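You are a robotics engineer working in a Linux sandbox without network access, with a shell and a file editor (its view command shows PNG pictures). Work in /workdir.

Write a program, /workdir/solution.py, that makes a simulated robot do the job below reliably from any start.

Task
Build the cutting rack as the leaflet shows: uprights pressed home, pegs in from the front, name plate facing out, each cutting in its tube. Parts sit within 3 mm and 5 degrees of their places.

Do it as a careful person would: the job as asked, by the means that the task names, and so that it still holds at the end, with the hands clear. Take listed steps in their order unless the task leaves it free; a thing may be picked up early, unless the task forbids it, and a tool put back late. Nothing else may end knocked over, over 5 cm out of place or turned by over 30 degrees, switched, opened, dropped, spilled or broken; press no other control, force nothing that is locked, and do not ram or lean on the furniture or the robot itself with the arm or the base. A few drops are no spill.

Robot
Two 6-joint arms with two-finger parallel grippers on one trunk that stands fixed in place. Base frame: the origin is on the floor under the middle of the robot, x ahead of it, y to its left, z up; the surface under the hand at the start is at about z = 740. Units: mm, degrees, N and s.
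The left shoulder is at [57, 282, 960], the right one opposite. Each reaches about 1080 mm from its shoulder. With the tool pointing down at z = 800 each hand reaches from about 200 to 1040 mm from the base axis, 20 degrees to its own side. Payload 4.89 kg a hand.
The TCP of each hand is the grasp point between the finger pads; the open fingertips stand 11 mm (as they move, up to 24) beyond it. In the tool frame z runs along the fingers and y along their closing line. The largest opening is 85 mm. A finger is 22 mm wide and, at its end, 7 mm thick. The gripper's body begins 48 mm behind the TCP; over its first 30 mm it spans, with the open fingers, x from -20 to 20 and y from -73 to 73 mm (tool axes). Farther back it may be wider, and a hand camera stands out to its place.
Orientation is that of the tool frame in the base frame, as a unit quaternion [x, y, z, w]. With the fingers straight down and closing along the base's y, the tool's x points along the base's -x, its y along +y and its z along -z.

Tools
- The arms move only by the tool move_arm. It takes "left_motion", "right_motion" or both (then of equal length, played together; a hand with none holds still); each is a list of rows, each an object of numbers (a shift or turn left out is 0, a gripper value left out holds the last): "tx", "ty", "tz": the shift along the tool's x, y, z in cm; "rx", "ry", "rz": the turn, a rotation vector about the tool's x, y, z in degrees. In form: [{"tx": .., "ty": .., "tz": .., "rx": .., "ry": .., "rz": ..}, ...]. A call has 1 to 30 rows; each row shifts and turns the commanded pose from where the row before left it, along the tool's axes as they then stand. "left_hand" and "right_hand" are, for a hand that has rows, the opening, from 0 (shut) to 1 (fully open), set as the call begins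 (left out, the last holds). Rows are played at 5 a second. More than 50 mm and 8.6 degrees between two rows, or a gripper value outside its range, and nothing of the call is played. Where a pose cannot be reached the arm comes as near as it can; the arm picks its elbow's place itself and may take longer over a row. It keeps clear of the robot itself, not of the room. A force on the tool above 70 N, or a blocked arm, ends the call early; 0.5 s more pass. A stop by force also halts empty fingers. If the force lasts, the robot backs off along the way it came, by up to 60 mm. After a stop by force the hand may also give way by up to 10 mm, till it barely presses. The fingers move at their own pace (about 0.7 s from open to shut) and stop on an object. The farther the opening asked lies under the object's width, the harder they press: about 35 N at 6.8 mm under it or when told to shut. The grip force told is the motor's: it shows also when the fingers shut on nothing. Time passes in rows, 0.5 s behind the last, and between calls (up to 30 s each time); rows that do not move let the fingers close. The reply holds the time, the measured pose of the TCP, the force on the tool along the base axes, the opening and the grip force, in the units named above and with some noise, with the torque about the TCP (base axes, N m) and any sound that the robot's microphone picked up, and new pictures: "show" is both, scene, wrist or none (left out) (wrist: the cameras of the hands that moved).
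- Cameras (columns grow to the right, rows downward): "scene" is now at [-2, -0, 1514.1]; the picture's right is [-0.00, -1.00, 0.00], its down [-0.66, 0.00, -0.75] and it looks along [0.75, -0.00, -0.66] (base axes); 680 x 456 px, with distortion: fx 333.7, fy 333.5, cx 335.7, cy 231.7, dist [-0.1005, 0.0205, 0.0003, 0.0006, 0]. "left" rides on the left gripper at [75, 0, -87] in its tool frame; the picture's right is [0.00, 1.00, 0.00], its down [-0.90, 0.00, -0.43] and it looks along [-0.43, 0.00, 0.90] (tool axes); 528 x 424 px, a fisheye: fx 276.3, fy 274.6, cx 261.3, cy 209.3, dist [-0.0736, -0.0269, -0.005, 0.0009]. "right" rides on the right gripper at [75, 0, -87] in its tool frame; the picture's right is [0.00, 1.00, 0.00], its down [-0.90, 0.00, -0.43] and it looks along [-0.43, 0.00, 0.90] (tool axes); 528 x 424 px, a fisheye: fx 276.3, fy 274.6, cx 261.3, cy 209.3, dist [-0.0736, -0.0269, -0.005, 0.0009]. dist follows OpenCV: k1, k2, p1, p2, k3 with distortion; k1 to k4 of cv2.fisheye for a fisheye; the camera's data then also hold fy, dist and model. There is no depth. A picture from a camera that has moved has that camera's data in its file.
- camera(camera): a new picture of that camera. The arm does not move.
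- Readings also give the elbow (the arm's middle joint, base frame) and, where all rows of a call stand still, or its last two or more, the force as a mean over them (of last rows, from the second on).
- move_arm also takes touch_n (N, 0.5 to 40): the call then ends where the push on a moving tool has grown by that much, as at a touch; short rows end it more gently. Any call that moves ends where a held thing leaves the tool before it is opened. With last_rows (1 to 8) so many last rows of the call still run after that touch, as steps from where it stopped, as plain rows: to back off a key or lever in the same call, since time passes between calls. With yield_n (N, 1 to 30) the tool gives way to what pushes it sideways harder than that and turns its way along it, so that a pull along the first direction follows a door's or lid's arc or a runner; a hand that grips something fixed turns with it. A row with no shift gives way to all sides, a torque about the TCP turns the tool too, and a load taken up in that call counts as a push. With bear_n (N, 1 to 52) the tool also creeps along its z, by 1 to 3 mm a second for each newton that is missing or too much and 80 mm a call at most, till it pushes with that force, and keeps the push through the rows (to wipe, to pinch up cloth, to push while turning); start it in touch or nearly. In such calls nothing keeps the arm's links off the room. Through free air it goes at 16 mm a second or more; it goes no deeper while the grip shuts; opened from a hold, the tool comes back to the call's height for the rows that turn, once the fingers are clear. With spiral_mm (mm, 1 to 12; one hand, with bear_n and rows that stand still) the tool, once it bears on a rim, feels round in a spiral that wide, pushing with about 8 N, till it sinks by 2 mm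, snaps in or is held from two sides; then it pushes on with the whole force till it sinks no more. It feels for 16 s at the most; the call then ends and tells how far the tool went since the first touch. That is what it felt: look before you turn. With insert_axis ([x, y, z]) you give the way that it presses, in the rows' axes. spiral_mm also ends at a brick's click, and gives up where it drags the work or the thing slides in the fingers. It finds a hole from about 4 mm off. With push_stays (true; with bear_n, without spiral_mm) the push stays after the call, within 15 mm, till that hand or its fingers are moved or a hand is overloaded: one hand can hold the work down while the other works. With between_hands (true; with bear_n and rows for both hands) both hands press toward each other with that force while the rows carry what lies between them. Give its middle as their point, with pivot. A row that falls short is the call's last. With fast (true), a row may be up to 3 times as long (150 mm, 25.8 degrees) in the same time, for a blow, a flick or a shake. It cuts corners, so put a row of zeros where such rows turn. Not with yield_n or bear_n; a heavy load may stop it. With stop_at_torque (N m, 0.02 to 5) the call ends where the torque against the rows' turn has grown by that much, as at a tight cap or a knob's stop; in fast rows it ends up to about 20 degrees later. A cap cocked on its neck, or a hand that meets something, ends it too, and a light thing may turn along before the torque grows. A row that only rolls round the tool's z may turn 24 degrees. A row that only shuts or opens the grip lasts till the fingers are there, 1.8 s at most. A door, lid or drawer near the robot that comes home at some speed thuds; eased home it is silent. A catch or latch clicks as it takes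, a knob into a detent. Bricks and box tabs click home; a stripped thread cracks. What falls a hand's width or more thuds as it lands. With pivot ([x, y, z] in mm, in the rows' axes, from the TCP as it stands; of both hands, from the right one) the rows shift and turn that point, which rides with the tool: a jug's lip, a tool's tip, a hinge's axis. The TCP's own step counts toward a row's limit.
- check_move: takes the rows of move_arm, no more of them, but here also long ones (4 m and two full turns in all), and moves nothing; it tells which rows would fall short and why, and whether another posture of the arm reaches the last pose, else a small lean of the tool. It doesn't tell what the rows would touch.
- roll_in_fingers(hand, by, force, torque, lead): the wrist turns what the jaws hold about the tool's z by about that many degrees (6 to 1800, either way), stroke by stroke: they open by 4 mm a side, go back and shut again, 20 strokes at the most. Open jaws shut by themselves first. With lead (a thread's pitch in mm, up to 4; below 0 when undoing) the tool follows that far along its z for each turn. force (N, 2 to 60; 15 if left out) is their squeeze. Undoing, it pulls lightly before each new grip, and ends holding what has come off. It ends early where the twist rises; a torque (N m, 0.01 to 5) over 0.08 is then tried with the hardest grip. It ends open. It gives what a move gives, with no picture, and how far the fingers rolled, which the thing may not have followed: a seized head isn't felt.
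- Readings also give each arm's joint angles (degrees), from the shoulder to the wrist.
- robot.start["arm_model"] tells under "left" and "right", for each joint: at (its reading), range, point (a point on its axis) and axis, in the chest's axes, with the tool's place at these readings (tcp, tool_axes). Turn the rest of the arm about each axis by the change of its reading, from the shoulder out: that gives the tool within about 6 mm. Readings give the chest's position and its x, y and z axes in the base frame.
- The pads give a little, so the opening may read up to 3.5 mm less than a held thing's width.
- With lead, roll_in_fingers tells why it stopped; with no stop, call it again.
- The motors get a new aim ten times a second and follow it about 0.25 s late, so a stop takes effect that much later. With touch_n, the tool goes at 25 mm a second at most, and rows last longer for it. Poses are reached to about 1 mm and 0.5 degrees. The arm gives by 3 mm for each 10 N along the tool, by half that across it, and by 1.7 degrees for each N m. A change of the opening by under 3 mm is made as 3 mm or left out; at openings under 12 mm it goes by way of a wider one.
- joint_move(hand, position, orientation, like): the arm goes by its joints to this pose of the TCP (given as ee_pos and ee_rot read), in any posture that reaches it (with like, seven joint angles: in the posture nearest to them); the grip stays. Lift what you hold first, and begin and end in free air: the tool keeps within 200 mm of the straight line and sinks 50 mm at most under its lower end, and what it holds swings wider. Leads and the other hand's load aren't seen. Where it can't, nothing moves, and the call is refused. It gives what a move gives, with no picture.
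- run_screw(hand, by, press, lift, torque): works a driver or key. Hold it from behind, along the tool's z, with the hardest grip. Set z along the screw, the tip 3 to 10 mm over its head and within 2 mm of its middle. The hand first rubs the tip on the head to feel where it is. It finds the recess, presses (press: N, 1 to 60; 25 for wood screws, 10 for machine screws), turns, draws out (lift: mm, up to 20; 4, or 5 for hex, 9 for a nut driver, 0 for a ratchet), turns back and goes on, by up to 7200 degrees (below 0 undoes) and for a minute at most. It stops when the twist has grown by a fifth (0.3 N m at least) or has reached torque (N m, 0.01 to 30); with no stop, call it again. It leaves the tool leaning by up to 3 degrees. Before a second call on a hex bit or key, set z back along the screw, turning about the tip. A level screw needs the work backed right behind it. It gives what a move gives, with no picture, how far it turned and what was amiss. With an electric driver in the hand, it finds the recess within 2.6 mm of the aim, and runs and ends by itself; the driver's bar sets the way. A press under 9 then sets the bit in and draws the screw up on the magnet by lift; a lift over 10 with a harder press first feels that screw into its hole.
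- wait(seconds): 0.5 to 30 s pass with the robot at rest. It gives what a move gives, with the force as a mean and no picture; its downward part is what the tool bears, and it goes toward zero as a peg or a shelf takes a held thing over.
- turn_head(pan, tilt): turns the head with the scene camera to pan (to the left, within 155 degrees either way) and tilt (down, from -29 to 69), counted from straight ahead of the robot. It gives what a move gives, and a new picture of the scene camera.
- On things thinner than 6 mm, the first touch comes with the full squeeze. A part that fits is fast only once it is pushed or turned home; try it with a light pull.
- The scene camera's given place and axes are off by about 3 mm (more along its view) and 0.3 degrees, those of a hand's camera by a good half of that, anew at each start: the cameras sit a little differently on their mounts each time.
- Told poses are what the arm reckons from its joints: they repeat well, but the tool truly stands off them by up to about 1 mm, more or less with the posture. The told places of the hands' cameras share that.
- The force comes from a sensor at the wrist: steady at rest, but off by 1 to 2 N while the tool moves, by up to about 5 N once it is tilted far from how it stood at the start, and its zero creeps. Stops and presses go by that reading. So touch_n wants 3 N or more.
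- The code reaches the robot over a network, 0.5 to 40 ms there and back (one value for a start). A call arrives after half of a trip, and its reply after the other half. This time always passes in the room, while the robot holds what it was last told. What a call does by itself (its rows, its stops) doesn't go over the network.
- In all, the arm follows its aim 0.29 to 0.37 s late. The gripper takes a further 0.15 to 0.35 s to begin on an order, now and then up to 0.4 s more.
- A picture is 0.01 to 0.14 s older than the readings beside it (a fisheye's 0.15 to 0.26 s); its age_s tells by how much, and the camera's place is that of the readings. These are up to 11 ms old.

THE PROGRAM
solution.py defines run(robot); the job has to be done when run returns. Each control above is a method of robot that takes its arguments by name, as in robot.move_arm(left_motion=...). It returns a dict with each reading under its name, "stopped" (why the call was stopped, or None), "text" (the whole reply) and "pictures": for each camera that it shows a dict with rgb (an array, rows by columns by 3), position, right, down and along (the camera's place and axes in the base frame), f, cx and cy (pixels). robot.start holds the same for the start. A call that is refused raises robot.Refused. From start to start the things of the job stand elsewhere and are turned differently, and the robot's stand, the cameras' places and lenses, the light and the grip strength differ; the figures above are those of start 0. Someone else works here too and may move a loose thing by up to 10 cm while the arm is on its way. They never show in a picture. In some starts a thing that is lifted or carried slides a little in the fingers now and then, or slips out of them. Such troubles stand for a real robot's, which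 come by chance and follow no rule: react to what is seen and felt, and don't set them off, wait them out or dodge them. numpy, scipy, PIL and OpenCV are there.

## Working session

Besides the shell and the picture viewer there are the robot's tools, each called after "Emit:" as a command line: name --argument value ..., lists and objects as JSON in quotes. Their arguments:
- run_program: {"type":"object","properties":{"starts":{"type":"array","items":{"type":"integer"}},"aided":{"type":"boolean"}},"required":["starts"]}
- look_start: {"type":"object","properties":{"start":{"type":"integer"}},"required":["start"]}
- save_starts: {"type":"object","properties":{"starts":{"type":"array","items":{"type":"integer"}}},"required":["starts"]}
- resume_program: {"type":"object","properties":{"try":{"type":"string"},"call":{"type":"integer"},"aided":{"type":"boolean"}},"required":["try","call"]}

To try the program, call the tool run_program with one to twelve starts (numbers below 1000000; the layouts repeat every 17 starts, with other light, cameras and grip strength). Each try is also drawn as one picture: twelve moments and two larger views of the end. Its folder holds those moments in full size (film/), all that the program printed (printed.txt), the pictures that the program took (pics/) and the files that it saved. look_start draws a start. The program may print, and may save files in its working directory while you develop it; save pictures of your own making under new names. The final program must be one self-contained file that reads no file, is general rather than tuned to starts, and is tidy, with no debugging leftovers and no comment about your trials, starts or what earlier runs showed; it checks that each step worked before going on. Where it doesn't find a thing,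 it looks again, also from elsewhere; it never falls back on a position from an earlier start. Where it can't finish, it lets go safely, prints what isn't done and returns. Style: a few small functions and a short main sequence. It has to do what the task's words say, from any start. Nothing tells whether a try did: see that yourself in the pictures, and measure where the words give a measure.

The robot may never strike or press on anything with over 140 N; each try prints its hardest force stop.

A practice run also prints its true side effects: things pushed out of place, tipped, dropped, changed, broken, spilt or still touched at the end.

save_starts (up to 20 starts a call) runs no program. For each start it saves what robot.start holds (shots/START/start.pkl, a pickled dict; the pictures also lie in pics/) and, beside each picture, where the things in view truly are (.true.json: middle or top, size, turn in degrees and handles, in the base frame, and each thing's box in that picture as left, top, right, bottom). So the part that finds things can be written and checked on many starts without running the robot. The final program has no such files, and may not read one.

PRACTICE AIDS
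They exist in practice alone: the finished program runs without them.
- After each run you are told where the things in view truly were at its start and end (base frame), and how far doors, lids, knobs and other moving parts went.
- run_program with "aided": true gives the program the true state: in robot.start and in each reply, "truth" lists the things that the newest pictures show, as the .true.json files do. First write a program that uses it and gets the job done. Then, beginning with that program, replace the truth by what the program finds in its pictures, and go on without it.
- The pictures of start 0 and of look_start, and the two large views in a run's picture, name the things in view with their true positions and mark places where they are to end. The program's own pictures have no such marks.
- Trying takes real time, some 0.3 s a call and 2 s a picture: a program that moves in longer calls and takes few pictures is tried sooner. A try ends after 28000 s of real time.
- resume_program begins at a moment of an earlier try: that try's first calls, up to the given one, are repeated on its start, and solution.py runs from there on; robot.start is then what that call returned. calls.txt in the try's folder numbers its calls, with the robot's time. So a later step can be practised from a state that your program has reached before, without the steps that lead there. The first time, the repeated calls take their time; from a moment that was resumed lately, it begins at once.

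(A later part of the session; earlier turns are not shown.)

```bash
cd /workdir; sed -n '/^\[207|/,/^\[240|/p' runs/041_start103/log.txt | grep -v ' fit' | cut -c1-130;  sed -n '/^\[213|/,/^\[219|/p' runs/041_start105/log.txt | grep -v ' fit' | cut -c1-130; sed -n '219,222p' runs/041_start103/calls.txt | cut -c1-300
```

```text
[207|414]   l move touch_n=12 err [-0.3  0.6 -0.1] -0.11yaw F [0.4, 1.3, 0.7] T-0.14 26.0 
[208|416]   l move touch_n=12 err [ 0.2  0.3 16.7] 0.25yaw F [1.0, 1.4, 0.9] T-0.15 26.0 stopped in row 10 
[211|419]   l move touch_n=12 err [-0.8  0.9 15.9] -0.05yaw F [0.1, 1.1, 1.0] T-0.11 26.0 stopped in row 5 (
[214|429]   !! stopped in row 5 (left hand): it sank and bears again, or is held from two sides; the commanded pose is now the mea
[214|429]   l move bear_n=8 spiral_mm=3.5 insert_axis=[0.763172827780708, 0.0008286654183309108, 0.6461938936966384] err [ -1.5  -
[214|429] SPIRAL ['the left tool went since the first touch: [-1.6, -2.1, -15.1]'] : it sank and bears again, or is held from two 
[215|430]   l move touch_n=12 err [-1.3  0.3  1.6] -0.20yaw F [-4.6, 3.6, 5.4] T-0.24 26.0 
[218|432]   l grip 40.0 -> 40.0 0.0 F [0.0, 1.8, 1.1] 
[220|436]   l grip 0.0 -> 0.0 17.5 F [0.9, 0.5, 3.3] 
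[221|438]   !! stopped in row 4 (left hand): the held thing left the tool; the commanded pose is now the measured one | []
[221|438]   l move err [  7.5 -10.  -21.1] -0.23yaw F [0.0, 1.7, 0.7] T-0.16 0.0 stopped in row 4 (
[221|438] TROUBLE in travel : a move ended early: stopped in row 4 (left hand): the held thing left the tool; the commanded pose i
[221|438] RECOVER upright
[222|439]   l grip 40.0 -> 40.0 0.0 F [0.1, 1.8, 0.7] 
[228|455]   l grip 0.0 -> 0.0 22.4 F [-0.2, 0.8, 0.2] 
[231|469]   l move touch_n=5 err [-6.5  4.3  4.4] 0.06yaw F [-0.5, 0.6, 0.5] T0.03 0.0 
[232|474]   !!  | ['heard: snap']
[232|474]   l move bear_n=50 err [ 0.  -0.1 -5.2] 0.00yaw F [-5.2, 5.5, 49.1] T0.02 0.0 
[233|475]   l move err [ -5.6   3.8 -70.7] 0.06yaw F [-1.5, 2.4, 11.3] T0.01 0.0 fell short
[234|476]   l move err [ -6.3   3.8 -65.9] 0.07yaw F [0.2, 0.4, 0.2] T0.01 0.0 fell short
[234|476] RECOVERED base 801.1 -113.0 764.2 / -0.07 0.67 -5.22
[234|476] === STEP 2 dark rail (resume call 234) real 447
[237|480] PICK dark rail  [705.8  61.9 752. ] left cost 2.4 w 36 o 50 at [-0.   0.  26.2] z [0.0, -0.0, -1.0] yaw -0 spare 179
[239|484]   l grip 50.0 -> 50.4 0.0 F [0.1, 1.0, 0.5] 
[243|490]   l move touch_n=6 err [ 0.7 -0.2 -0.3] 0.20yaw F [-0.5, 1.6, 0.5] T0.01 50.4 
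[247|493]   l grip 28.0 -> 28.3 0.0 F [-0.1, 2.0, -0.2] 
[248|496]   l move touch_n=25 err [-0.1  0.1 -0.5] -0.00yaw F [0.2, 0.7, -0.9] T0.00 28.3 
[250|497] TROUBLE in check_hold : the dark rail is not in the fingers
[250|497] RECOVER dark rail
[251|498]   l grip 50.0 -> 50.4 0.1 F [0.3, 0.7, -0.6] 
[272|533]   TRACE dark rail True [704.9  61.8 756. ] up [-0.0, 0.0, 1.0]
[272|533] RECOVERED None 704.9 61.8 752.0 / 0.00 0.00 0.02
[275|544] PICK dark rail  [704.9  61.8 752. ] left cost 2.4 w 36 o 50 at [-0.   0.  26.2] z [-0.0, 0.0, -1.0] yaw 0 spare 180
[277|547]   l grip 50.0 -> 50.4 0.0 F [-0.9, 0.9, 0.7] 
[281|553]   l move touch_n=6 err [ 0.4  0.1 -0.8] 0.31yaw F [-0.1, 0.7, 0.4] T0.01 50.4 
[285|557]   l grip 28.0 -> 28.3 0.1 F [-0.3, 0.8, 0.6] 
[286|559]   l move touch_n=25 err [-0.3  0.2 -1. ] -0.00yaw F [-0.5, 1.7, 0.0] T-0.02 28.3 
[288|560] TROUBLE in check_hold : the dark rail is not in the fingers
[288|560] RECOVER dark rail
[289|561]   l grip 50.0 -> 50.4 0.1 F [-0.4, 1.5, 0.1] 
[310|596]   TRACE dark rail True [704.9  61.8 756. ] up [-0.0, 0.0, 1.0]
[310|596] RECOVERED None 704.9 61.8 752.0 / 0.00 0.00 0.02
[313|607] PICK dark rail  [704.9  61.8 752. ] left cost 2.4 w 36 o 50 at [-0.   0.  26.2] z [-0.0, 0.0, -1.0] yaw 0 spare 180
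[315|610]   l grip 50.0 -> 50.4 0.0 F [0.3, 0.8, -0.1] 
[319|616]   l move touch_n=6 err [ 0.3  0.  -0.1] -0.12yaw F [0.5, 0.7, -0.3] T0.01 50.4 
[323|620]   l grip 28.0 -> 28.3 0.0 F [0.2, 0.3, -0.6] 
[324|622]   l move touch_n=25 err [-0.3 -0.1  0.6] 0.00yaw F [-0.1, 1.1, -0.7] T0.00 28.3 
[326|623] TROUBLE in check_hold : the dark rail is not in the fingers
[326|623] RECOVER dark rail
[327|624]   l grip 50.0 -> 50.4 0.1 F [0.0, 0.6, -0.8] 
[346|658]   l move err [-2.8 -0.1 -2.9] -0.20yaw F [0.1, 1.2, 0.3] T-0.04 50.4 
[348|659]   TRACE dark rail True [704.9  61.8 756. ] up [-0.0, 0.0, 1.0]
[348|659] RECOVERED None 704.9 61.8 752.0 / 0.00 0.00 0.03
[351|670] PICK dark rail  [704.9  61.8 752. ] left cost 2.4 w 36 o 50 at [-0.   0.  26.2] z [-0.0, 0.0, -1.0] yaw 0 spare 180
[353|673]   l grip 50.0 -> 50.4 0.0 F [-0.8, 1.1, 0.5] 
[357|680]   l move touch_n=6 err [-0.1  0.2  0. ] 0.08yaw F [-0.5, 0.9, 0.3] T0.01 50.4 
[361|683]   l grip 28.0 -> 28.3 0.0 F [-0.4, 1.2, 0.4] 
[362|685]   l move touch_n=25 err [-0.1  0.  -0.7] -0.00yaw F [-0.3, 1.6, -1.3] T0.00 28.3 
[364|686] TROUBLE in check_hold : the dark rail is not in the fingers
[364|686] RECOVER dark rail
[365|687]   l grip 50.0 -> 50.4 0.1 F [-0.3, 1.2, -1.3] 
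[386|723]   TRACE dark rail True [704.7  61.8 756. ] up [-0.0, 0.0, 1.0]
[386|723] RECOVERED None 704.7 61.8 752.0 / 0.00 0.00 -0.01
[389|734] PICK dark rail  [704.7  61.8 752. ] left cost 2.4 w 36 o 50 at [-0.   0.  26.2] z [-0.0, 0.0, -1.0] yaw -0 spare 180
[391|738]   l grip 50.0 -> 50.4 0.0 F [-0.3, 1.7, 0.3] 
[395|744]   l move touch_n=6 err [ 0.7 -0.5  0.3] 0.00yaw F [-0.7, 1.2, -0.2] T0.03 50.4 
[399|747]   l grip 28.0 -> 28.3 0.1 F [0.1, 0.9, -0.7] 
[400|749]   l move touch_n=25 err [-0.3 -0.1  0.2] -0.00yaw F [-0.7, 0.6, 0.1] T-0.01 28.3 
[402|750] TROUBLE in check_hold : the dark rail is not in the fingers
[402|750] RECOVER dark rail
[403|752]   l grip 50.0 -> 50.4 0.0 F [-0.8, 0.7, 0.1] 
[424|787]   TRACE dark rail True [704.8  61.9 756. ] up [-0.0, 0.0, 1.0]
[424|787] RECOVERED None 704.8 61.9 752.0 / 0.00 0.00 0.03
[427|798] PICK dark rail  [704.8  61.9 752. ] left cost 2.4 w 36 o 50 at [-0.   0.  26.2] z [-0.0, 0.0, -1.0] yaw 0 spare 180
[429|801]   l grip 50.0 -> 50.4 0.1 F [-0.8, 0.9, -0.3] 
[433|807]   l move touch_n=6 err [ 0.2  0.1 -0.6] 0.32yaw F [-0.7, 0.6, 0.0] T0.02 50.4 
[437|810]   l grip 28.0 -> 28.3 0.0 F [-0.5, 0.9, 0.3] 
[438|812]   l move touch_n=25 err [-0.5 -0.1 -0.4] 0.00yaw F [-0.8, 0.9, -0.1] T0.00 28.3 
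[440|814] TROUBLE in check_hold : the dark rail is not in the fingers
[440|814] RECOVER dark rail
[441|815]   l grip 50.0 -> 50.4 0.0 F [-0.7, 1.0, 0.2] 
[462|850]   TRACE dark rail True [704.8  61.8 756. ] up [-0.0, 0.0, 1.0]
[462|850] RECOVERED None 704.8 61.8 752.0 / 0.00 0.00 0.01
[465|862] PICK dark rail  [704.8  61.8 752. ] left cost 2.4 w 36 o 50 at [-0.   0.  26.2] z [-0.0, 0.0, -1.0] yaw 0 spare 180
[467|866]   l grip 50.0 -> 50.4 0.1 F [-1.1, 1.0, -0.2] 
[471|872]   l move touch_n=6 err [-0.1 -0.6 -0.6] -0.01yaw F [-0.9, 1.3, 0.4] T0.01 50.4 
[475|875]   l grip 28.0 -> 28.3 0.1 F [-0.4, 1.1, -0.3] 
[476|877]   l move touch_n=25 err [-1.1  0.   0.1] 0.00yaw F [-0.9, 0.8, 0.1] T-0.01 28.3 
[478|878] TROUBLE in check_hold : the dark rail is not in the fingers
[478|878] RECOVER dark rail
[479|880]   l grip 50.0 -> 50.4 0.1 F [-1.0, 0.8, 0.1] 
[500|915]   TRACE dark rail True [704.8  61.7 756. ] up [-0.0, 0.0, 1.0]
[500|915] RECOVERED None 704.8 61.7 752.0 / 0.00 0.00 0.00
[503|927] PICK dark rail  [704.8  61.7 752. ] left cost 2.4 w 36 o 50 at [-0.   0.  26.2] z [-0.0, 0.0, -1.0] yaw 0 spare 180
[505|930]   l grip 50.0 -> 50.4 0.1 F [-0.8, 0.7, 0.4] 
[509|936]   l move touch_n=6 err [ 0.5  0.2 -0.2] -0.02yaw F [-0.5, 0.2, 0.0] T0.02 50.4 
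[513|940]   l grip 28.0 -> 27.6 0.1 F [-0.6, 0.1, 0.2] 
[514|942]   l move touch_n=25 err [-0.7  0.  -0.7] 0.00yaw F [-0.8, 0.5, -0.7] T0.02 27.6 
[516|943] TROUBLE in check_hold : the dark rail is not in the fingers
[516|943] RECOVER dark rail
[517|944]   l grip 50.0 -> 50.4 0.0 F [-0.9, 0.6, -0.5] 
[538|979]   TRACE dark rail True [704.9  61.8 756. ] up [-0.0, 0.0, 1.0]
[538|979] RECOVERED None 704.9 61.8 752.0 / 0.00 0.00 -0.00
[541|991] PICK dark rail  [704.9  61.8 752. ] left cost 2.4 w 36 o 50 at [-0.   0.  26.2] z [-0.0, 0.0, -1.0] yaw -0 spare 180
[543|994]   l grip 50.0 -> 50.4 0.0 F [-0.8, 0.4, 0.3] 
[547|1000]   l move touch_n=6 err [-0.4  0.7 -0.1] -0.03yaw F [-0.6, 0.9, 0.3] T0.01 50.4 
[551|1003]   l grip 28.0 -> 27.6 0.0 F [-0.2, 1.1, -0.4] 
[552|1006]   l move touch_n=25 err [ 0.2  0.4 -0.3] 0.00yaw F [-0.7, 0.5, -0.1] T0.01 27.6 
[554|1006] TROUBLE in check_hold : the dark rail is not in the fingers
[554|1006] RECOVER dark rail
[555|1008]   l grip 50.0 -> 50.4 0.0 F [-0.6, 0.4, 0.2] 
[576|1043]   TRACE dark rail True [704.9  61.8 756. ] up [-0.0, 0.0, 1.0]
[576|1043] RECOVERED None 704.9 61.8 752.0 / 0.00 0.00 0.02
[579|1056] PICK dark rail  [704.9  61.8 752. ] left cost 2.4 w 36 o 50 at [-0.   0.  26.2] z [-0.0, 0.0, -1.0] yaw 0 spare 180
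[581|1059]   l grip 50.0 -> 50.4 0.1 F [-0.5, 1.2, 0.5] 
[585|1065]   l move touch_n=6 err [ 0.3  0.1 -0.1] 0.47yaw F [-0.6, 0.7, -0.2] T0.01 50.4 
[589|1068]   l grip 28.0 -> 27.6 0.1 F [-1.0, 0.8, -0.3] 
[590|1070]   l move touch_n=25 err [-0.2 -0.1 -0.6] 0.00yaw F [-0.6, 1.0, 0.2] T0.01 27.6 
[592|1071] TROUBLE in check_hold : the dark rail is not in the fingers
[592|1071] RECOVER dark rail
[593|1072]   l grip 50.0 -> 50.4 0.1 F [-0.6, 1.0, -0.2] 
[614|1108]   TRACE dark rail True [704.8  61.8 756. ] up [-0.0, 0.0, 1.0]
[614|1108] RECOVERED None 704.8 61.8 752.0 / 0.00 0.00 0.02
[617|1119] PICK dark rail  [704.8  61.8 752. ] left cost 2.4 w 36 o 50 at [-0.   0.  26.2] z [-0.0, 0.0, -1.0] yaw 0 spare 180
[619|1122]   l grip 50.0 -> 50.4 0.0 F [-1.5, 1.0, -0.3] 
[623|1128]   l move touch_n=6 err [-0.7 -0.3  0.3] 0.34yaw F [-1.2, 0.9, 1.1] T0.02 50.4 
[627|1132]   l grip 28.0 -> 27.6 0.0 F [-0.7, 1.3, -0.2] 
[628|1134]   l move touch_n=25 err [ 0.5 -0.1 -0.6] -0.00yaw F [-0.9, 0.7, 0.0] T0.02 27.6 
[630|1135] TROUBLE in check_hold : the dark rail is not in the fingers
[630|1135] RECOVER dark rail
[631|1136]   l grip 50.0 -> 50.4 0.3 F [-0.7, 0.3, 0.3] 
[652|1171]   TRACE dark rail True [704.8  61.8 756. ] up [0.0, 0.0, 1.0]
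[652|1171] RECOVERED None 704.8 61.8 752.0 / 0.00 -0.00 0.03
[655|1183] PICK dark rail  [704.8  61.8 752. ] left cost 2.4 w 36 o 50 at [-0.   0.  26.2] z [0.0, 0.0, -1.0] yaw 0 spare 180
[657|1186]   l grip 50.0 -> 50.4 0.0 F [-0.6, 1.4, -0.5] 
[661|1192]   l move touch_n=6 err [ 0.3 -0.3 -1. ] 0.10yaw F [0.5, 1.2, 0.3] T0.03 50.4 
[665|1195]   l grip 28.0 -> 27.6 0.0 F [-0.8, 1.2, 0.3] 
[666|1197]   l move touch_n=25 err [ 0.4  0.6 -0.6] -0.00yaw F [-0.7, 1.2, -0.3] T0.00 27.6 
[668|1198] TROUBLE in check_hold : the dark rail is not in the fingers
[668|1198] RECOVER dark rail
[669|1200]   l grip 50.0 -> 50.8 0.0 F [-1.0, 1.2, -0.4] 
[690|1235]   TRACE dark rail True [705.   61.8 756. ] up [-0.0, 0.0, 1.0]
[690|1235] RECOVERED None 705.0 61.8 752.0 / 0.00 0.00 0.00
[691|1247] END real 918
[213|415]   r move err [  0.3   0.  -25.6] -0.42yaw F [-0.2, -1.1, 0.1] T-0.02 0.0 fell short
[216|417] === STEP 2 dark rail (resume call 216) real 413
[220|428] PICK dark rail  [659.   10.1 752. ] left cost 2.3 w 36 o 50 at [-0.   0.  26.2] z [0.0, 0.0, -1.0] yaw 1 spare 192
[222|432]   l grip 50.0 -> 49.5 0.1 F [0.6, -0.4, -1.1] 
[226|438]   l move touch_n=6 err [ 0.1 -0.  -0.1] -0.09yaw F [0.9, 0.3, -0.3] T0.03 49.5 
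[230|441]   l grip 28.0 -> 27.7 0.0 F [-0.1, -0.8, -0.4] 
[231|444]   l move touch_n=25 err [-0.3  0.7 -0.5] 0.00yaw F [0.2, 0.5, -0.7] T0.00 27.7 
[233|445] TROUBLE in check_hold : the dark rail is not in the fingers
[233|445] RECOVER dark rail
[234|446]   l grip 50.0 -> 49.5 0.0 F [0.3, 0.1, -1.2] 
[255|482]   TRACE dark rail True [659.1  10.3 756. ] up [-0.0, 0.0, 1.0]
[255|482] RECOVERED None 659.1 10.3 752.0 / 0.00 0.00 1.09
[258|493] PICK dark rail  [659.1  10.3 752. ] left cost 2.3 w 36 o 50 at [-0.   0.  26.2] z [-0.0, 0.0, -1.0] yaw 1 spare 192
[260|496]   l grip 50.0 -> 49.5 0.1 F [0.9, -0.7, -0.6] 
[264|502]   l move touch_n=6 err [ 0.2 -0.2 -0.2] -0.25yaw F [-0.2, 0.1, -0.9] T0.00 49.5 
[268|505]   l grip 28.0 -> 27.7 0.0 F [1.2, 0.3, -1.7] 
[269|508]   l move touch_n=25 err [ 0.2 -0.2 -0.6] 0.00yaw F [0.0, -0.7, -1.4] T0.00 27.7 
[271|509] TROUBLE in check_hold : the dark rail is not in the fingers
[271|509] RECOVER dark rail
[272|510]   l grip 50.0 -> 49.5 0.1 F [0.3, -0.7, -1.2] 
[293|546]   TRACE dark rail True [659.1  10.3 756. ] up [-0.0, -0.0, 1.0]
[293|546] RECOVERED None 659.1 10.3 752.0 / -0.00 0.00 1.11
[296|557] PICK dark rail  [659.1  10.3 752. ] left cost 2.3 w 36 o 50 at [-0.   0.  26.2] z [-0.0, -0.0, -1.0] yaw 1 spare 192
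[298|560]   l grip 50.0 -> 49.5 0.0 F [0.1, -0.4, -0.4] 
[302|566]   l move touch_n=6 err [ 0.5  0.1 -0.3] 0.02yaw F [-0.1, 0.1, -0.6] T0.00 49.5 
[306|570]   l grip 28.0 -> 27.7 0.2 F [0.0, -0.4, -0.3] 
[307|572]   l move touch_n=25 err [ 0.1 -0.4 -0.2] 0.00yaw F [0.1, 0.1, -0.7] T0.00 27.7 
[309|573] TROUBLE in check_hold : the dark rail is not in the fingers
[309|573] RECOVER dark rail
[310|574]   l grip 50.0 -> 49.5 0.1 F [0.0, -0.2, -0.8] 
[331|610]   TRACE dark rail True [659.1  10.3 756. ] up [-0.0, -0.0, 1.0]
[331|610] RECOVERED None 659.1 10.3 752.0 / -0.00 0.00 1.10
[334|621] PICK dark rail  [659.1  10.3 752. ] left cost 2.3 w 36 o 50 at [-0.   0.  26.2] z [-0.0, -0.0, -1.0] yaw 1 spare 192
[336|624]   l grip 50.0 -> 49.5 0.0 F [0.0, 0.0, -1.0] 
[340|630]   l move touch_n=6 err [0.1 0.2 0.5] 0.15yaw F [0.3, -0.2, -1.3] T0.00 49.5 
[344|634]   l grip 28.0 -> 27.7 0.0 F [-0.1, -0.3, -1.4] 
[345|636]   l move touch_n=25 err [ 0.3  0.1 -0.5] 0.00yaw F [-0.7, -0.5, -1.5] T-0.02 27.7 
[347|637] TROUBLE in check_hold : the dark rail is not in the fingers
[347|637] RECOVER dark rail
[348|638]   l grip 50.0 -> 49.5 0.1 F [-0.3, -0.4, -1.1] 
[369|674]   TRACE dark rail True [659.   10.4 756. ] up [-0.0, -0.0, 1.0]
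[369|674] RECOVERED None 659.0 10.4 752.0 / -0.00 0.00 1.12
[372|685] PICK dark rail  [659.   10.4 752. ] left cost 2.3 w 36 o 50 at [-0.   0.  26.2] z [-0.0, -0.0, -1.0] yaw 1 spare 192
[374|689]   l grip 50.0 -> 49.5 0.0 F [0.1, -0.4, -0.4] 
[378|695]   l move touch_n=6 err [-0.   0.1 -0.1] -0.11yaw F [-0.6, -0.3, -0.7] T0.01 49.5 
[382|698]   l grip 28.0 -> 27.7 0.1 F [0.2, -0.4, -0.1] 
[383|700]   l move touch_n=25 err [ 0.  -0.4 -0.4] 0.00yaw F [0.1, -0.3, -1.0] T0.00 27.7 
[385|701] TROUBLE in check_hold : the dark rail is not in the fingers
[385|701] RECOVER dark rail
[386|703]   l grip 50.0 -> 49.5 0.0 F [0.3, -0.6, -1.3] 
[400|723]   l move err [-3.9 -1.1 -0.2] 0.34yaw F [1.1, -0.7, -0.3] T-0.01 49.5 
[407|738]   TRACE dark rail True [659.1  10.3 756. ] up [-0.0, 0.0, 1.0]
[407|738] RECOVERED None 659.1 10.3 752.0 / 0.00 0.00 1.10
[410|750] PICK dark rail  [659.1  10.3 752. ] left cost 2.3 w 36 o 50 at [-0.   0.  26.2] z [-0.0, 0.0, -1.0] yaw 1 spare 192
[412|754]   l grip 50.0 -> 49.5 0.1 F [0.1, -0.7, -1.4] 
[416|760]   l move touch_n=6 err [-0.2 -0.1 -0.1] -0.22yaw F [-0.9, -1.0, -0.4] T-0.01 49.5 
[420|763]   l grip 28.0 -> 27.7 0.1 F [-0.7, -0.7, -0.2] 
[421|765]   l move touch_n=25 err [ 0.4  0.1 -0.6] 0.00yaw F [-0.1, -0.9, -0.9] T-0.01 27.7 
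[423|766] TROUBLE in check_hold : the dark rail is not in the fingers
[423|766] RECOVER dark rail
[424|768]   l grip 50.0 -> 49.5 0.1 F [0.0, -1.1, -0.6] 
[445|803]   TRACE dark rail True [658.9  10.2 756. ] up [-0.0, 0.0, 1.0]
[445|803] RECOVERED None 658.9 10.2 752.0 / 0.00 0.00 1.09
[448|814] PICK dark rail  [658.9  10.2 752. ] left cost 2.3 w 36 o 50 at [-0.   0.  26.2] z [-0.0, 0.0, -1.0] yaw 1 spare 192
[450|818]   l grip 50.0 -> 49.5 0.1 F [-0.6, 0.3, -1.2] 
[454|824]   l move touch_n=6 err [0.5 0.5 0.9] 0.02yaw F [0.1, -0.3, -0.5] T0.00 49.5 
[458|827]   l grip 28.0 -> 27.7 0.0 F [-0.2, -0.5, -0.3] 
[459|829]   l move touch_n=25 err [ 0.3 -0.2 -0.5] -0.00yaw F [-0.3, -0.7, -1.6] T0.00 27.7 
[461|830] TROUBLE in check_hold : the dark rail is not in the fingers
[461|830] RECOVER dark rail
[462|832]   l grip 50.0 -> 49.5 0.0 F [-0.1, -0.9, -1.8] 
[483|868]   TRACE dark rail True [659.   10.3 756. ] up [-0.0, -0.0, 1.0]
[483|868] RECOVERED None 659.0 10.3 752.0 / -0.00 0.00 1.09
[486|879] PICK dark rail  [659.   10.3 752. ] left cost 2.3 w 36 o 50 at [-0.   0.  26.2] z [-0.0, -0.0, -1.0] yaw 1 spare 192
[488|883]   l grip 50.0 -> 49.5 0.0 F [-0.2, -0.2, -0.3] 
[492|889]   l move touch_n=6 err [ 0.4 -0.3  0.3] 0.17yaw F [-0.2, -0.2, -0.1] T0.01 49.5 
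[496|892]   l grip 28.0 -> 27.7 0.1 F [0.1, -0.7, 0.1] 
[497|894]   l move touch_n=25 err [ 0.4 -0.1 -0.3] -0.00yaw F [-0.4, 0.3, -0.6] T0.01 27.7 
[499|895] TROUBLE in check_hold : the dark rail is not in the fingers
[499|895] RECOVER dark rail
[500|897]   l grip 50.0 -> 49.5 0.0 F [-0.3, 0.2, -0.8] 
[521|933]   TRACE dark rail True [659.2  10.2 756. ] up [-0.0, -0.0, 1.0]
[521|933] RECOVERED None 659.2 10.2 752.0 / -0.00 0.00 1.10
[524|944] PICK dark rail  [659.2  10.2 752. ] left cost 2.3 w 36 o 50 at [-0.   0.  26.2] z [-0.0, -0.0, -1.0] yaw 1 spare 191
[526|947]   l grip 50.0 -> 49.5 0.0 F [-0.9, 0.2, -1.2] 
[530|954]   l move touch_n=6 err [-0.5  0.2 -0.4] -0.08yaw F [-0.5, -0.2, -0.4] T0.00 49.5 
[534|957]   l grip 28.0 -> 27.7 0.0 F [-0.6, -0.7, -0.8] 
[535|959]   l move touch_n=25 err [ 0.1 -0.1 -0.3] -0.00yaw F [-0.6, 0.5, -0.7] T-0.03 27.7 
[537|960] TROUBLE in check_hold : the dark rail is not in the fingers
[537|960] RECOVER dark rail
[538|961]   l grip 50.0 -> 49.5 0.1 F [-0.6, 0.2, -0.5] 
[559|996]   TRACE dark rail True [659.1  10.3 756. ] up [-0.0, 0.0, 1.0]
[559|996] RECOVERED None 659.1 10.3 752.0 / 0.00 0.00 1.08
[562|1008] PICK dark rail  [659.1  10.3 752. ] left cost 2.3 w 36 o 50 at [-0.   0.  26.2] z [-0.0, 0.0, -1.0] yaw 1 spare 192
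[564|1011]   l grip 50.0 -> 49.5 0.0 F [-0.6, -1.0, 0.1] 
[568|1017]   l move touch_n=6 err [-0.1  0.  -0.4] -0.06yaw F [0.4, -1.0, 0.1] T-0.01 49.5 
[572|1020]   l grip 28.0 -> 27.7 0.2 F [-0.1, -1.1, -0.5] 
[573|1023]   l move touch_n=25 err [ 0.4 -0.1 -0.9] 0.00yaw F [-0.7, 0.0, -1.4] T0.00 27.7 
[575|1024] TROUBLE in check_hold : the dark rail is not in the fingers
[575|1024] RECOVER dark rail
[576|1025]   l grip 50.0 -> 49.5 0.1 F [-0.6, -0.1, -1.0] 
[597|1061]   TRACE dark rail True [659.1  10.3 756. ] up [-0.0, 0.0, 1.0]
[597|1061] RECOVERED None 659.1 10.3 752.0 / -0.00 0.00 1.11
[600|1072] PICK dark rail  [659.1  10.3 752. ] left cost 2.3 w 36 o 50 at [-0.   0.  26.2] z [-0.0, -0.0, -1.0] yaw 1 spare 192
[602|1076]   l grip 50.0 -> 49.5 0.0 F [0.2, -0.9, -0.5] 
[606|1082]   l move touch_n=6 err [ 0.1 -0.3 -0.6] 0.23yaw F [0.0, -0.5, -0.8] T-0.01 49.5 
[610|1085]   l grip 28.0 -> 27.7 0.1 F [0.1, -1.2, -1.4] 
[611|1087]   l move touch_n=25 err [-0.2 -0.3 -0.5] -0.00yaw F [-0.6, -0.6, -0.7] T0.01 27.7 
[613|1088] TROUBLE in check_hold : the dark rail is not in the fingers
[613|1088] RECOVER dark rail
[614|1090]   l grip 50.0 -> 49.5 0.0 F [-0.6, -1.0, -0.9] 
[635|1125]   TRACE dark rail True [659.1  10.4 756. ] up [-0.0, 0.0, 1.0]
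[635|1125] RECOVERED None 659.1 10.4 752.0 / 0.00 0.00 1.09
[638|1136] PICK dark rail  [659.1  10.4 752. ] left cost 2.3 w 36 o 50 at [-0.   0.  26.2] z [-0.0, 0.0, -1.0] yaw 1 spare 192
[640|1139]   l grip 50.0 -> 49.5 0.0 F [-0.6, -0.3, -0.2] 
[644|1145]   l move touch_n=6 err [ 0.2  0.5 -0.9] -0.09yaw F [-0.5, -0.9, -0.9] T0.03 49.5 
[648|1149]   l grip 28.0 -> 27.7 0.0 F [-0.1, -1.0, -1.0] 
[649|1151]   l move touch_n=25 err [ 0.1 -0.3 -0.1] 0.00yaw F [-0.1, -0.6, -0.9] T-0.03 27.7 
[651|1152] TROUBLE in check_hold : the dark rail is not in the fingers
[651|1152] RECOVER dark rail
[652|1153]   l grip 50.0 -> 49.5 0.1 F [-0.4, -0.6, -1.1] 
[673|1188]   TRACE dark rail True [659.1  10.4 756. ] up [-0.0, 0.0, 1.0]
[673|1188] RECOVERED None 659.1 10.4 752.0 / 0.00 0.00 1.10
[674|1200] END real 968
219 434.9 s move_arm
220 436.5 s move_arm
221 437.7 s move_arm
222 439.1 s move_arm
```

```bash
cd /workdir && wc -l src/*.py && cat mk.sh && cat src/a_geo.py src/b_shapes1.py src/b_shapes2.py src/b_shapes3.py
```

```text
  115 src/a_geo.py
   58 src/b_shapes.py
   20 src/b_shapes2.py
  163 src/b_shapes3.py
  259 src/c_view.py
  101 src/d_bench.py
  114 src/e_arm.py
   89 src/f_job.py
  460 src/g_job.py
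 1379 total
#!/bin/bash
# usage: mk.sh [STOP] [RESUME]   |  mk.sh final
cd /workdir
if [ "$1" = final ]; then cat src/*.py > solution.py; else
{ cat src/*.py; echo; echo "STOP=${1:-99}; RESUME='${2}'; DROPS=[${DROPS}]; COLLECT=${COLLECT:-0}; TILT=${TILT:-0}; TRIALS=[${TRIALS}]"; cat dev/wrap.py $EXTRA; } > solution.py; fi
python3 -m py_compile solution.py && wc -l solution.py
"""Builds the cutting rack of the leaflet.

Every thing on the table is a small model: boxes for clearance and sight lines, edges for
measuring. Colour finds a thing, its edges fix its pose. Each part is measured before it is
gripped, in the fingers, and again in its place. Units are mm, degrees and N; poses are 4x4.
"""
from collections import Counter
from contextlib import suppress
from dataclasses import dataclass
from functools import cached_property, lru_cache
from itertools import islice, product
from operator import itemgetter

import cv2
import numpy as np
from numpy.linalg import inv, norm
from scipy.ndimage import gaussian_filter1d, maximum_filter
from scipy.optimize import linear_sum_assignment
from scipy.spatial.transform import Rotation

TABLE = 740.0
BENCH = np.array([(540, -650), (1120, 650)])
PLAN, PLAN_STEP = BENCH + [(-90, -120), (90, 120)], 2.5
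X, Y, Z = np.eye(3)
CUBE = np.array(list(product((-1, 1), repeat=3)))
NO_BOXES = np.zeros((0, 4, 4))


class Trouble(Exception):
    """A step went otherwise than planned."""


# ---------------------------------------------------------------- geometry

def pose(position=(0, 0, 0), rotvec=(0, 0, 0)):
    result = np.eye(4)
    result[:3, :3] = Rotation.from_rotvec(rotvec, degrees=True).as_matrix()
    result[:3, 3] = position
    return result


def at(x=0, y=0, z=0, yaw=0):
    return pose((x, y, z), (0, 0, yaw))


DOWN = pose(rotvec=(0, 180, 0))


def apply(frame, points):
    return points @ frame[:3, :3].T + frame[:3, 3]


def unit(vectors):
    return vectors / (norm(vectors, axis=-1, keepdims=True) + 1e-9)


def rotvec(frame):
    return Rotation.from_matrix(frame[:3, :3]).as_rotvec(degrees=True)


def yaw_of(frame):
    return np.degrees(np.arctan2(frame[1, 0], frame[0, 0]))


def distance(a, b):
    return norm(a[:3, 3] - b[:3, 3])


def angle(a, b):
    return norm(rotvec(inv(a) @ b))


def turn(rotvec, centre):
    return pose(centre, rotvec) @ pose(np.negative(centre))


def box(x, y, z):
    """The matrix that maps the cube -1..1 to a box; each side is a range or a half width."""
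    spans = np.array([(-s, s) if np.isscalar(s) else s for s in (x, y, z)], float)
    return at(*spans.mean(1)) @ np.diag([*abs(spans[:, 1] - spans[:, 0]) / 2, 1])


def grown(boxes, margin):
    half = norm(boxes[:, :3, :3], axis=1, keepdims=True)
    result = boxes.copy()
    result[:, :3, :3] *= np.maximum(half + margin, 0.2) / half
    return result


def gaps(some, others):
    """The gap between each of some boxes and each of the others, or less; below 0 they overlap."""
    a, b = np.broadcast_arrays(some[:, None, :3], others[None, :, :3])
    result = (abs(a[..., 3] - b[..., 3]) - abs(a[..., :3]).sum(-1) - abs(b[..., :3]).sum(-1)).max(-1)
    near = result < 10
    a, b = a[near], b[near]
    edges_a, edges_b = (unit(m[..., :3].swapaxes(1, 2)) for m in (a, b))
    across = np.cross(edges_a[:, :, None], edges_b[:, None]).reshape(-1, 9, 3)
    axes = np.concatenate([edges_a, edges_b, unit(across + 1e-6)], axis=1)
    apart = abs(axes @ (a[..., 3:] - b[..., 3:]))[..., 0]
    result[near] = (apart - abs(axes @ a[..., :3]).sum(-1) - abs(axes @ b[..., :3]).sum(-1)).max(-1)
    return result


def hidden(eye, points, boxes):
    """Tells for each point whether one of the boxes lies between it and the eye."""
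    result = np.zeros(points.shape[:-1], bool)
    for to_cube in inv(boxes):
        start = apply(to_cube, eye)
        way = apply(to_cube, points) - start + 1e-12
        low, high = (-1 - start) / way, (1 - start) / way
        enter, leave = np.minimum(low, high).max(-1), np.maximum(low, high).min(-1)
        result |= (enter < leave) & (enter < 1) & (leave > 0)
    return result


def fingertip(opening):
    """How far the fingertips stand beyond the TCP."""
    return np.sqrt(57 ** 2 - (opening / 2 - 5.7) ** 2) - 32.5


@lru_cache
def hand_boxes(opening):
    """The gripper in its tool frame: fingers and links, then palm, body, lamp and camera."""
    gap, tip = opening / 2, fingertip(opening)
    finger = [box(11, (gap, gap + 7.5), (tip - 38, tip)),
              box(8, (gap + 7, gap + 13.5), (tip - 38, tip - 4)),
              box(19.5, (gap, gap + 14), (tip - 56, tip - 33)),
              box(14, (gap + 13, gap + 31), (tip - 52, tip - 36)),
              box(19.5, (0.85 * gap, gap + 34), (tip - 66, tip - 52)),
              box(19.5, (0, 58 + gap / 3), (-95, tip - 66))]
    body = [box(20, 42, (-100, -48)), box(38, 38, (-290, -78)),
            box((-58, -30), 20, (-122, -81)), box((60, 101), 22, (-118, -82))]
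    return np.array([*finger, *(at(yaw=180) @ part for part in finger), *body])


# ---------------------------------------------------------------- the kit
# A thing's frame has z up, x from the rack's front to its back and y along the rack.
# Colours are log(red / green), log(blue / green) and log(green), less those of the table.

@dataclass(eq=False)
class Kind:
    name: str
    boxes: list
    edges: list
    colour: tuple = None
    grain: float = 11       # the step of the search for it
    yaws: float = 45        # how far from square it may stand
    grips: list = ()
    swing: float = 1        # how far it may turn as it slides between the pads
    touch: float = 12       # the push that ends a stroke into its seat
    least_fit: float = 0.5  # the share of its edges that must show
    tender: slice = slice(0)    # the boxes that the fingers must keep off
    rests: tuple = ()       # how it is turned when it lies loose
    alike: tuple = ()       # the axes about which half a turn leaves its shape the same

    @cached_property
    def corners(self):
        return np.concatenate([apply(part, CUBE) for part in self.boxes])

    @cached_property
    def middle(self):
        return (self.corners.min(0) + self.corners.max(0)) / 2

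    @cached_property
    def levers(self):
        """How far it reaches from each axis through its middle."""
        return np.array([norm(np.cross(self.corners - self.middle, axis), axis=1).max() for axis in (X, Y, Z)])

    @cached_property
    def twins(self):
        return [np.eye(4), *(turn(180 * axis, self.middle) for axis in self.alike)]


DARK_WOOD, LIGHT_WOOD, GREEN_PAINT = (0.42, -0.28, -0.55), (0.31, -0.36, 0.1), (-0.23, -0.34, -0.15)
PLATE_FACES = (0.14, -0.18, 0.05), (-0.05, -0.16, -0.85)
LEAVES = {"pothos": (0.02, -0.95), "inch plant": (0.46, 0.23), "coleus": (1.05, -0.16)}
PLANT_ORDER = ["pothos", "inch plant", "coleus"] * 2
TUBE_YS, UPRIGHT_YS = (130, 78, 26, -26, -78, -130), (175, -175)
ALONG_X, ALONG_Y = (90, -90), (0, 180)
PITCHES, STEEP = range(-50, 51, 10), [side * pitch for side in (1, -1) for pitch in range(35, 121, 5)]


def rail(name, window, colour):
    edges = [slab(26, 200, 0, 8), *(hole(ROUND, 13.1, 13.1, 0, y, 8) for y in TUBE_YS),
             *(hole(SQUARE, window, 13.5, 0, y, 8) for y in UPRIGHT_YS)]
    centres = [(0, y, 4, (y / 38) ** 2) for y in range(-156, 157, 26)]
    ways = grips(52, centres, ALONG_X, (8, 6), range(-40, 41, 10), range(-12, 13, 3), shift=0.12)
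    ways += grips(52, [(0, y, z, cost + 8) for _, y, z, cost in centres], ALONG_X, (3, 1.5), (0,), (-6, 0, 6))
    ways += grips(36, [(0, 0, 4, 14)], ALONG_Y, (1,), (0,))     # a finger in each of the middle holes
    hole_walls = [box(8, (side * 36.4, side * 40), (0, 8)) for side in (1, -1)]
    return Kind(name, [box(26, 200, (0, 8)), *hole_walls], edges, colour, grips=ways, swing=4,
                tender=slice(1, None), alike=(X, Y, Z))


BASE = Kind("base", [box(40, 200, (0, 24)), box((-39, -26), 47, (24, 32))],
            [slab(40, 200, 0, 24), *(hole(ROUND, 13.1, 13.1, 5, y, 24) for y in TUBE_YS),
             *(hole(SQUARE, 8.35, 13.35, 5, y, 24) for y in UPRIGHT_YS)], DARK_WOOD, least_fit=0.4)
RAILS = DARK_RAIL, GREEN_RAIL = rail("dark rail", 16.5, DARK_WOOD), rail("green rail", 8.5, GREEN_PAINT)
REST = Kind("rail rest", [box(35, (96, 112), (0, 12)), box(35, (-112, -96), (0, 12)), box(10, 96, (0, 5))],
            [], LIGHT_WOOD)
HOLDER = Kind("tube holder", [box((-125, 125), 33, (0, 30))], [slab(125, 33, 0, 30)], LIGHT_WOOD)
BLOCK = Kind("cutting block", [box(90, 35, (0, 75))], [slab(90, 35, 0, 75)], LIGHT_WOOD, yaws=90)
STAND = Kind("plate stand", [box(20, 50, (0, 12)), box(6.5, 47, (12, 20))], [slab(20, 50, 0, 12)],
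             LIGHT_WOOD, grain=6, yaws=90)
UPRIGHT = Kind(
    "upright",
    [box(8, 13, (-16, 0)), box(24, 13, (0, 24.7)), box(16, 13, (24.7, 70)), box(8, 13, (70, 104))],
    [shell(SQUARE, (-16, 6, 11), (-14, 8, 13), (0, 8, 13)), slab(24, 13, 0, 24.7),
     shell(SQUARE, (24.7, 16, 13), (66.6, 16, 13), (70, 14, 11)),
     shell(SQUARE, (70, 8, 13), (100, 8, 13), (104, 5.6, 10.6)),
     *(moved(pose((0, 0, 84), (0, side, 0)), hole(SQUARE, 6.6, 6.5, z=8)) for side in (90, -90))],
    LIGHT_WOOD, alike=(Z,),
    rests=[pose(rotvec=(0, 90 + tip, 0)) @ at(yaw=roll) for roll, tip in ((0, 11), (90, 0), (180, 11), (270, 0))],
    grips=grips(26, [(0, 0, 85, 0)], ALONG_Y, (18,), PITCHES)
    + [way for z, half in ((12, 24), (50, 16), (90, 8))
       for way in grips(26, [(0, 0, z, 8 + abs(z - 50) / 20)], ALONG_Y, (8, 3, 8 - half), STEEP)
       + grips(2 * half, [(0, 0, z, 8 + abs(z - 50) / 20)], ALONG_X, (8, 3, -5), STEEP)])
PEG = Kind(
    "peg", [box((-18, 0), 10, (0, 18)), box((0, 30), 6, (0, 12))],
    [slab(8.5, 9.7, 0.3, 17.3, x=-9.4),
     moved(pose((0, 0, 6.1), (0, 90, 0)), shell(SQUARE, (-0.9, 5.9, 5.9), (27.2, 5.9, 5.9), (30, 3.5, 3.5)))],
    DARK_WOOD, grain=4, yaws=180, swing=4,
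    rests=[pose(rotvec=(0, tip, 0)) @ pose(rotvec=(roll, 0, 0))
           for roll, tip in ((0, 0), (0, -90), (90, 8), (180, 12), (270, 8))],
    grips=grips(20, [(-13.5, 0, 10, 0)], ALONG_Y, (8, 6, 4), PITCHES)
    + grips(48, [(6, 0, 6, 2)], ALONG_X, (4.5, 3), PITCHES, shift=0.15)
    + [way for roll in (0, 90, 180, 270)
       for way in grips(18 if roll % 180 else 20, [(-8, 0, 10, 8), (-9, 0, 12, 8), (-6, 0, 9, 8)], ALONG_Y, (0,),
                        range(-65, 66, 5), frame=turn((roll, 0, 0), (0, 0, 9)))])
PLATE = Kind("name plate", [box(1.5, 40, (0, 30))], [slab(1.5, 40, 0, 30)], least_fit=0.4, alike=(X, Y, Z),
             grips=grips(80, [(x, 0, 22, abs(x) / 4) for x in (0, -4, -7)], ALONG_Y, (8, 6), PITCHES)
             + grips(80, [(0, 0, 22, 8)], ALONG_Y, (0.6,), (-45, 45), shift=-0.232))
TUBE = Kind("tube", [box(10.3, 10.3, (0, 120))], [hole(ROUND, r, r, z=120.3) for r in (12.4, 10.8)], swing=0.2, least_fit=0.6,
            grips=grips(25, [(0, 0, 108, 0)], range(0, 360, 30), (13, 10, 7), range(-30, 31, 10)))
CUTTING = Kind(
    "cutting", [box(3, 3, (-66, -12)), box(8, 8, (-12, 0)), box(11.3, 11.3, (0, 11)),
                box(3, 18.5, (15, 44)), box(3, 12, (44, 54)), box(3, 7, (54, 62))],
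    [shell(ROUND, (0, 13.5, 13.8), (11.6, 13.3, 13.6))], swing=0.6, touch=5, least_fit=0.25, tender=slice(3, None),
    grips=grips(28, [(0, 0, 6, 0)], [side + yaw for side in ALONG_X for yaw in range(-30, 31, 10)],
                (4.5, 3.5, 2.5), range(-42, 43, 7), (0, 4, -4), shift=0.18))


@dataclass(eq=False)
class Seat:
    """A place on the table (no owner), on a thing or in a hand, and the straight way out of it."""
    owner: object
    place: np.ndarray
    way: tuple = (0, 0, 30)

    @property
    def frame(self):
        return np.eye(4) if self.owner is None else self.owner.pose

    @property
    def pose(self):
        return self.frame @ self.place

    @property
    def exit(self):
        return pose(self.frame[:3, :3] @ self.way)


@dataclass(eq=False)
class Thing:
    kind: Kind
    seat: Seat
    plant: str = None
    snags: tuple = ()       # the grips that have failed on it

    @property
    def pose(self):
        return self.seat.pose

    @pose.setter
    def pose(self, value):
        self.seat = Seat(self.seat.owner, inv(self.seat.frame) @ value, self.seat.way)

    @property
    def boxes(self):
        return self.pose @ np.array(self.kind.boxes)

    @property
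    def edges(self):
        return moved(self.pose, np.concatenate(self.kind.edges))

    @property
    def root(self):
        return self.seat.owner.root if isinstance(self.seat.owner, Thing) else self


NOWHERE = Seat(None, at())
CONTENTS = {
    HOLDER: [(UPRIGHT, at(85, 0, 30), 30), *((TUBE, at(x, 0, 8), 35) for x in (-100, -45, 10))],
    BLOCK: [(CUTTING, at(x, 0, 75), 74) for x in (-60, 0, 60)],
    STAND: [(PLATE, at(z=12), 20)],
}

cat: src/b_shapes1.py: No such file or directory
```

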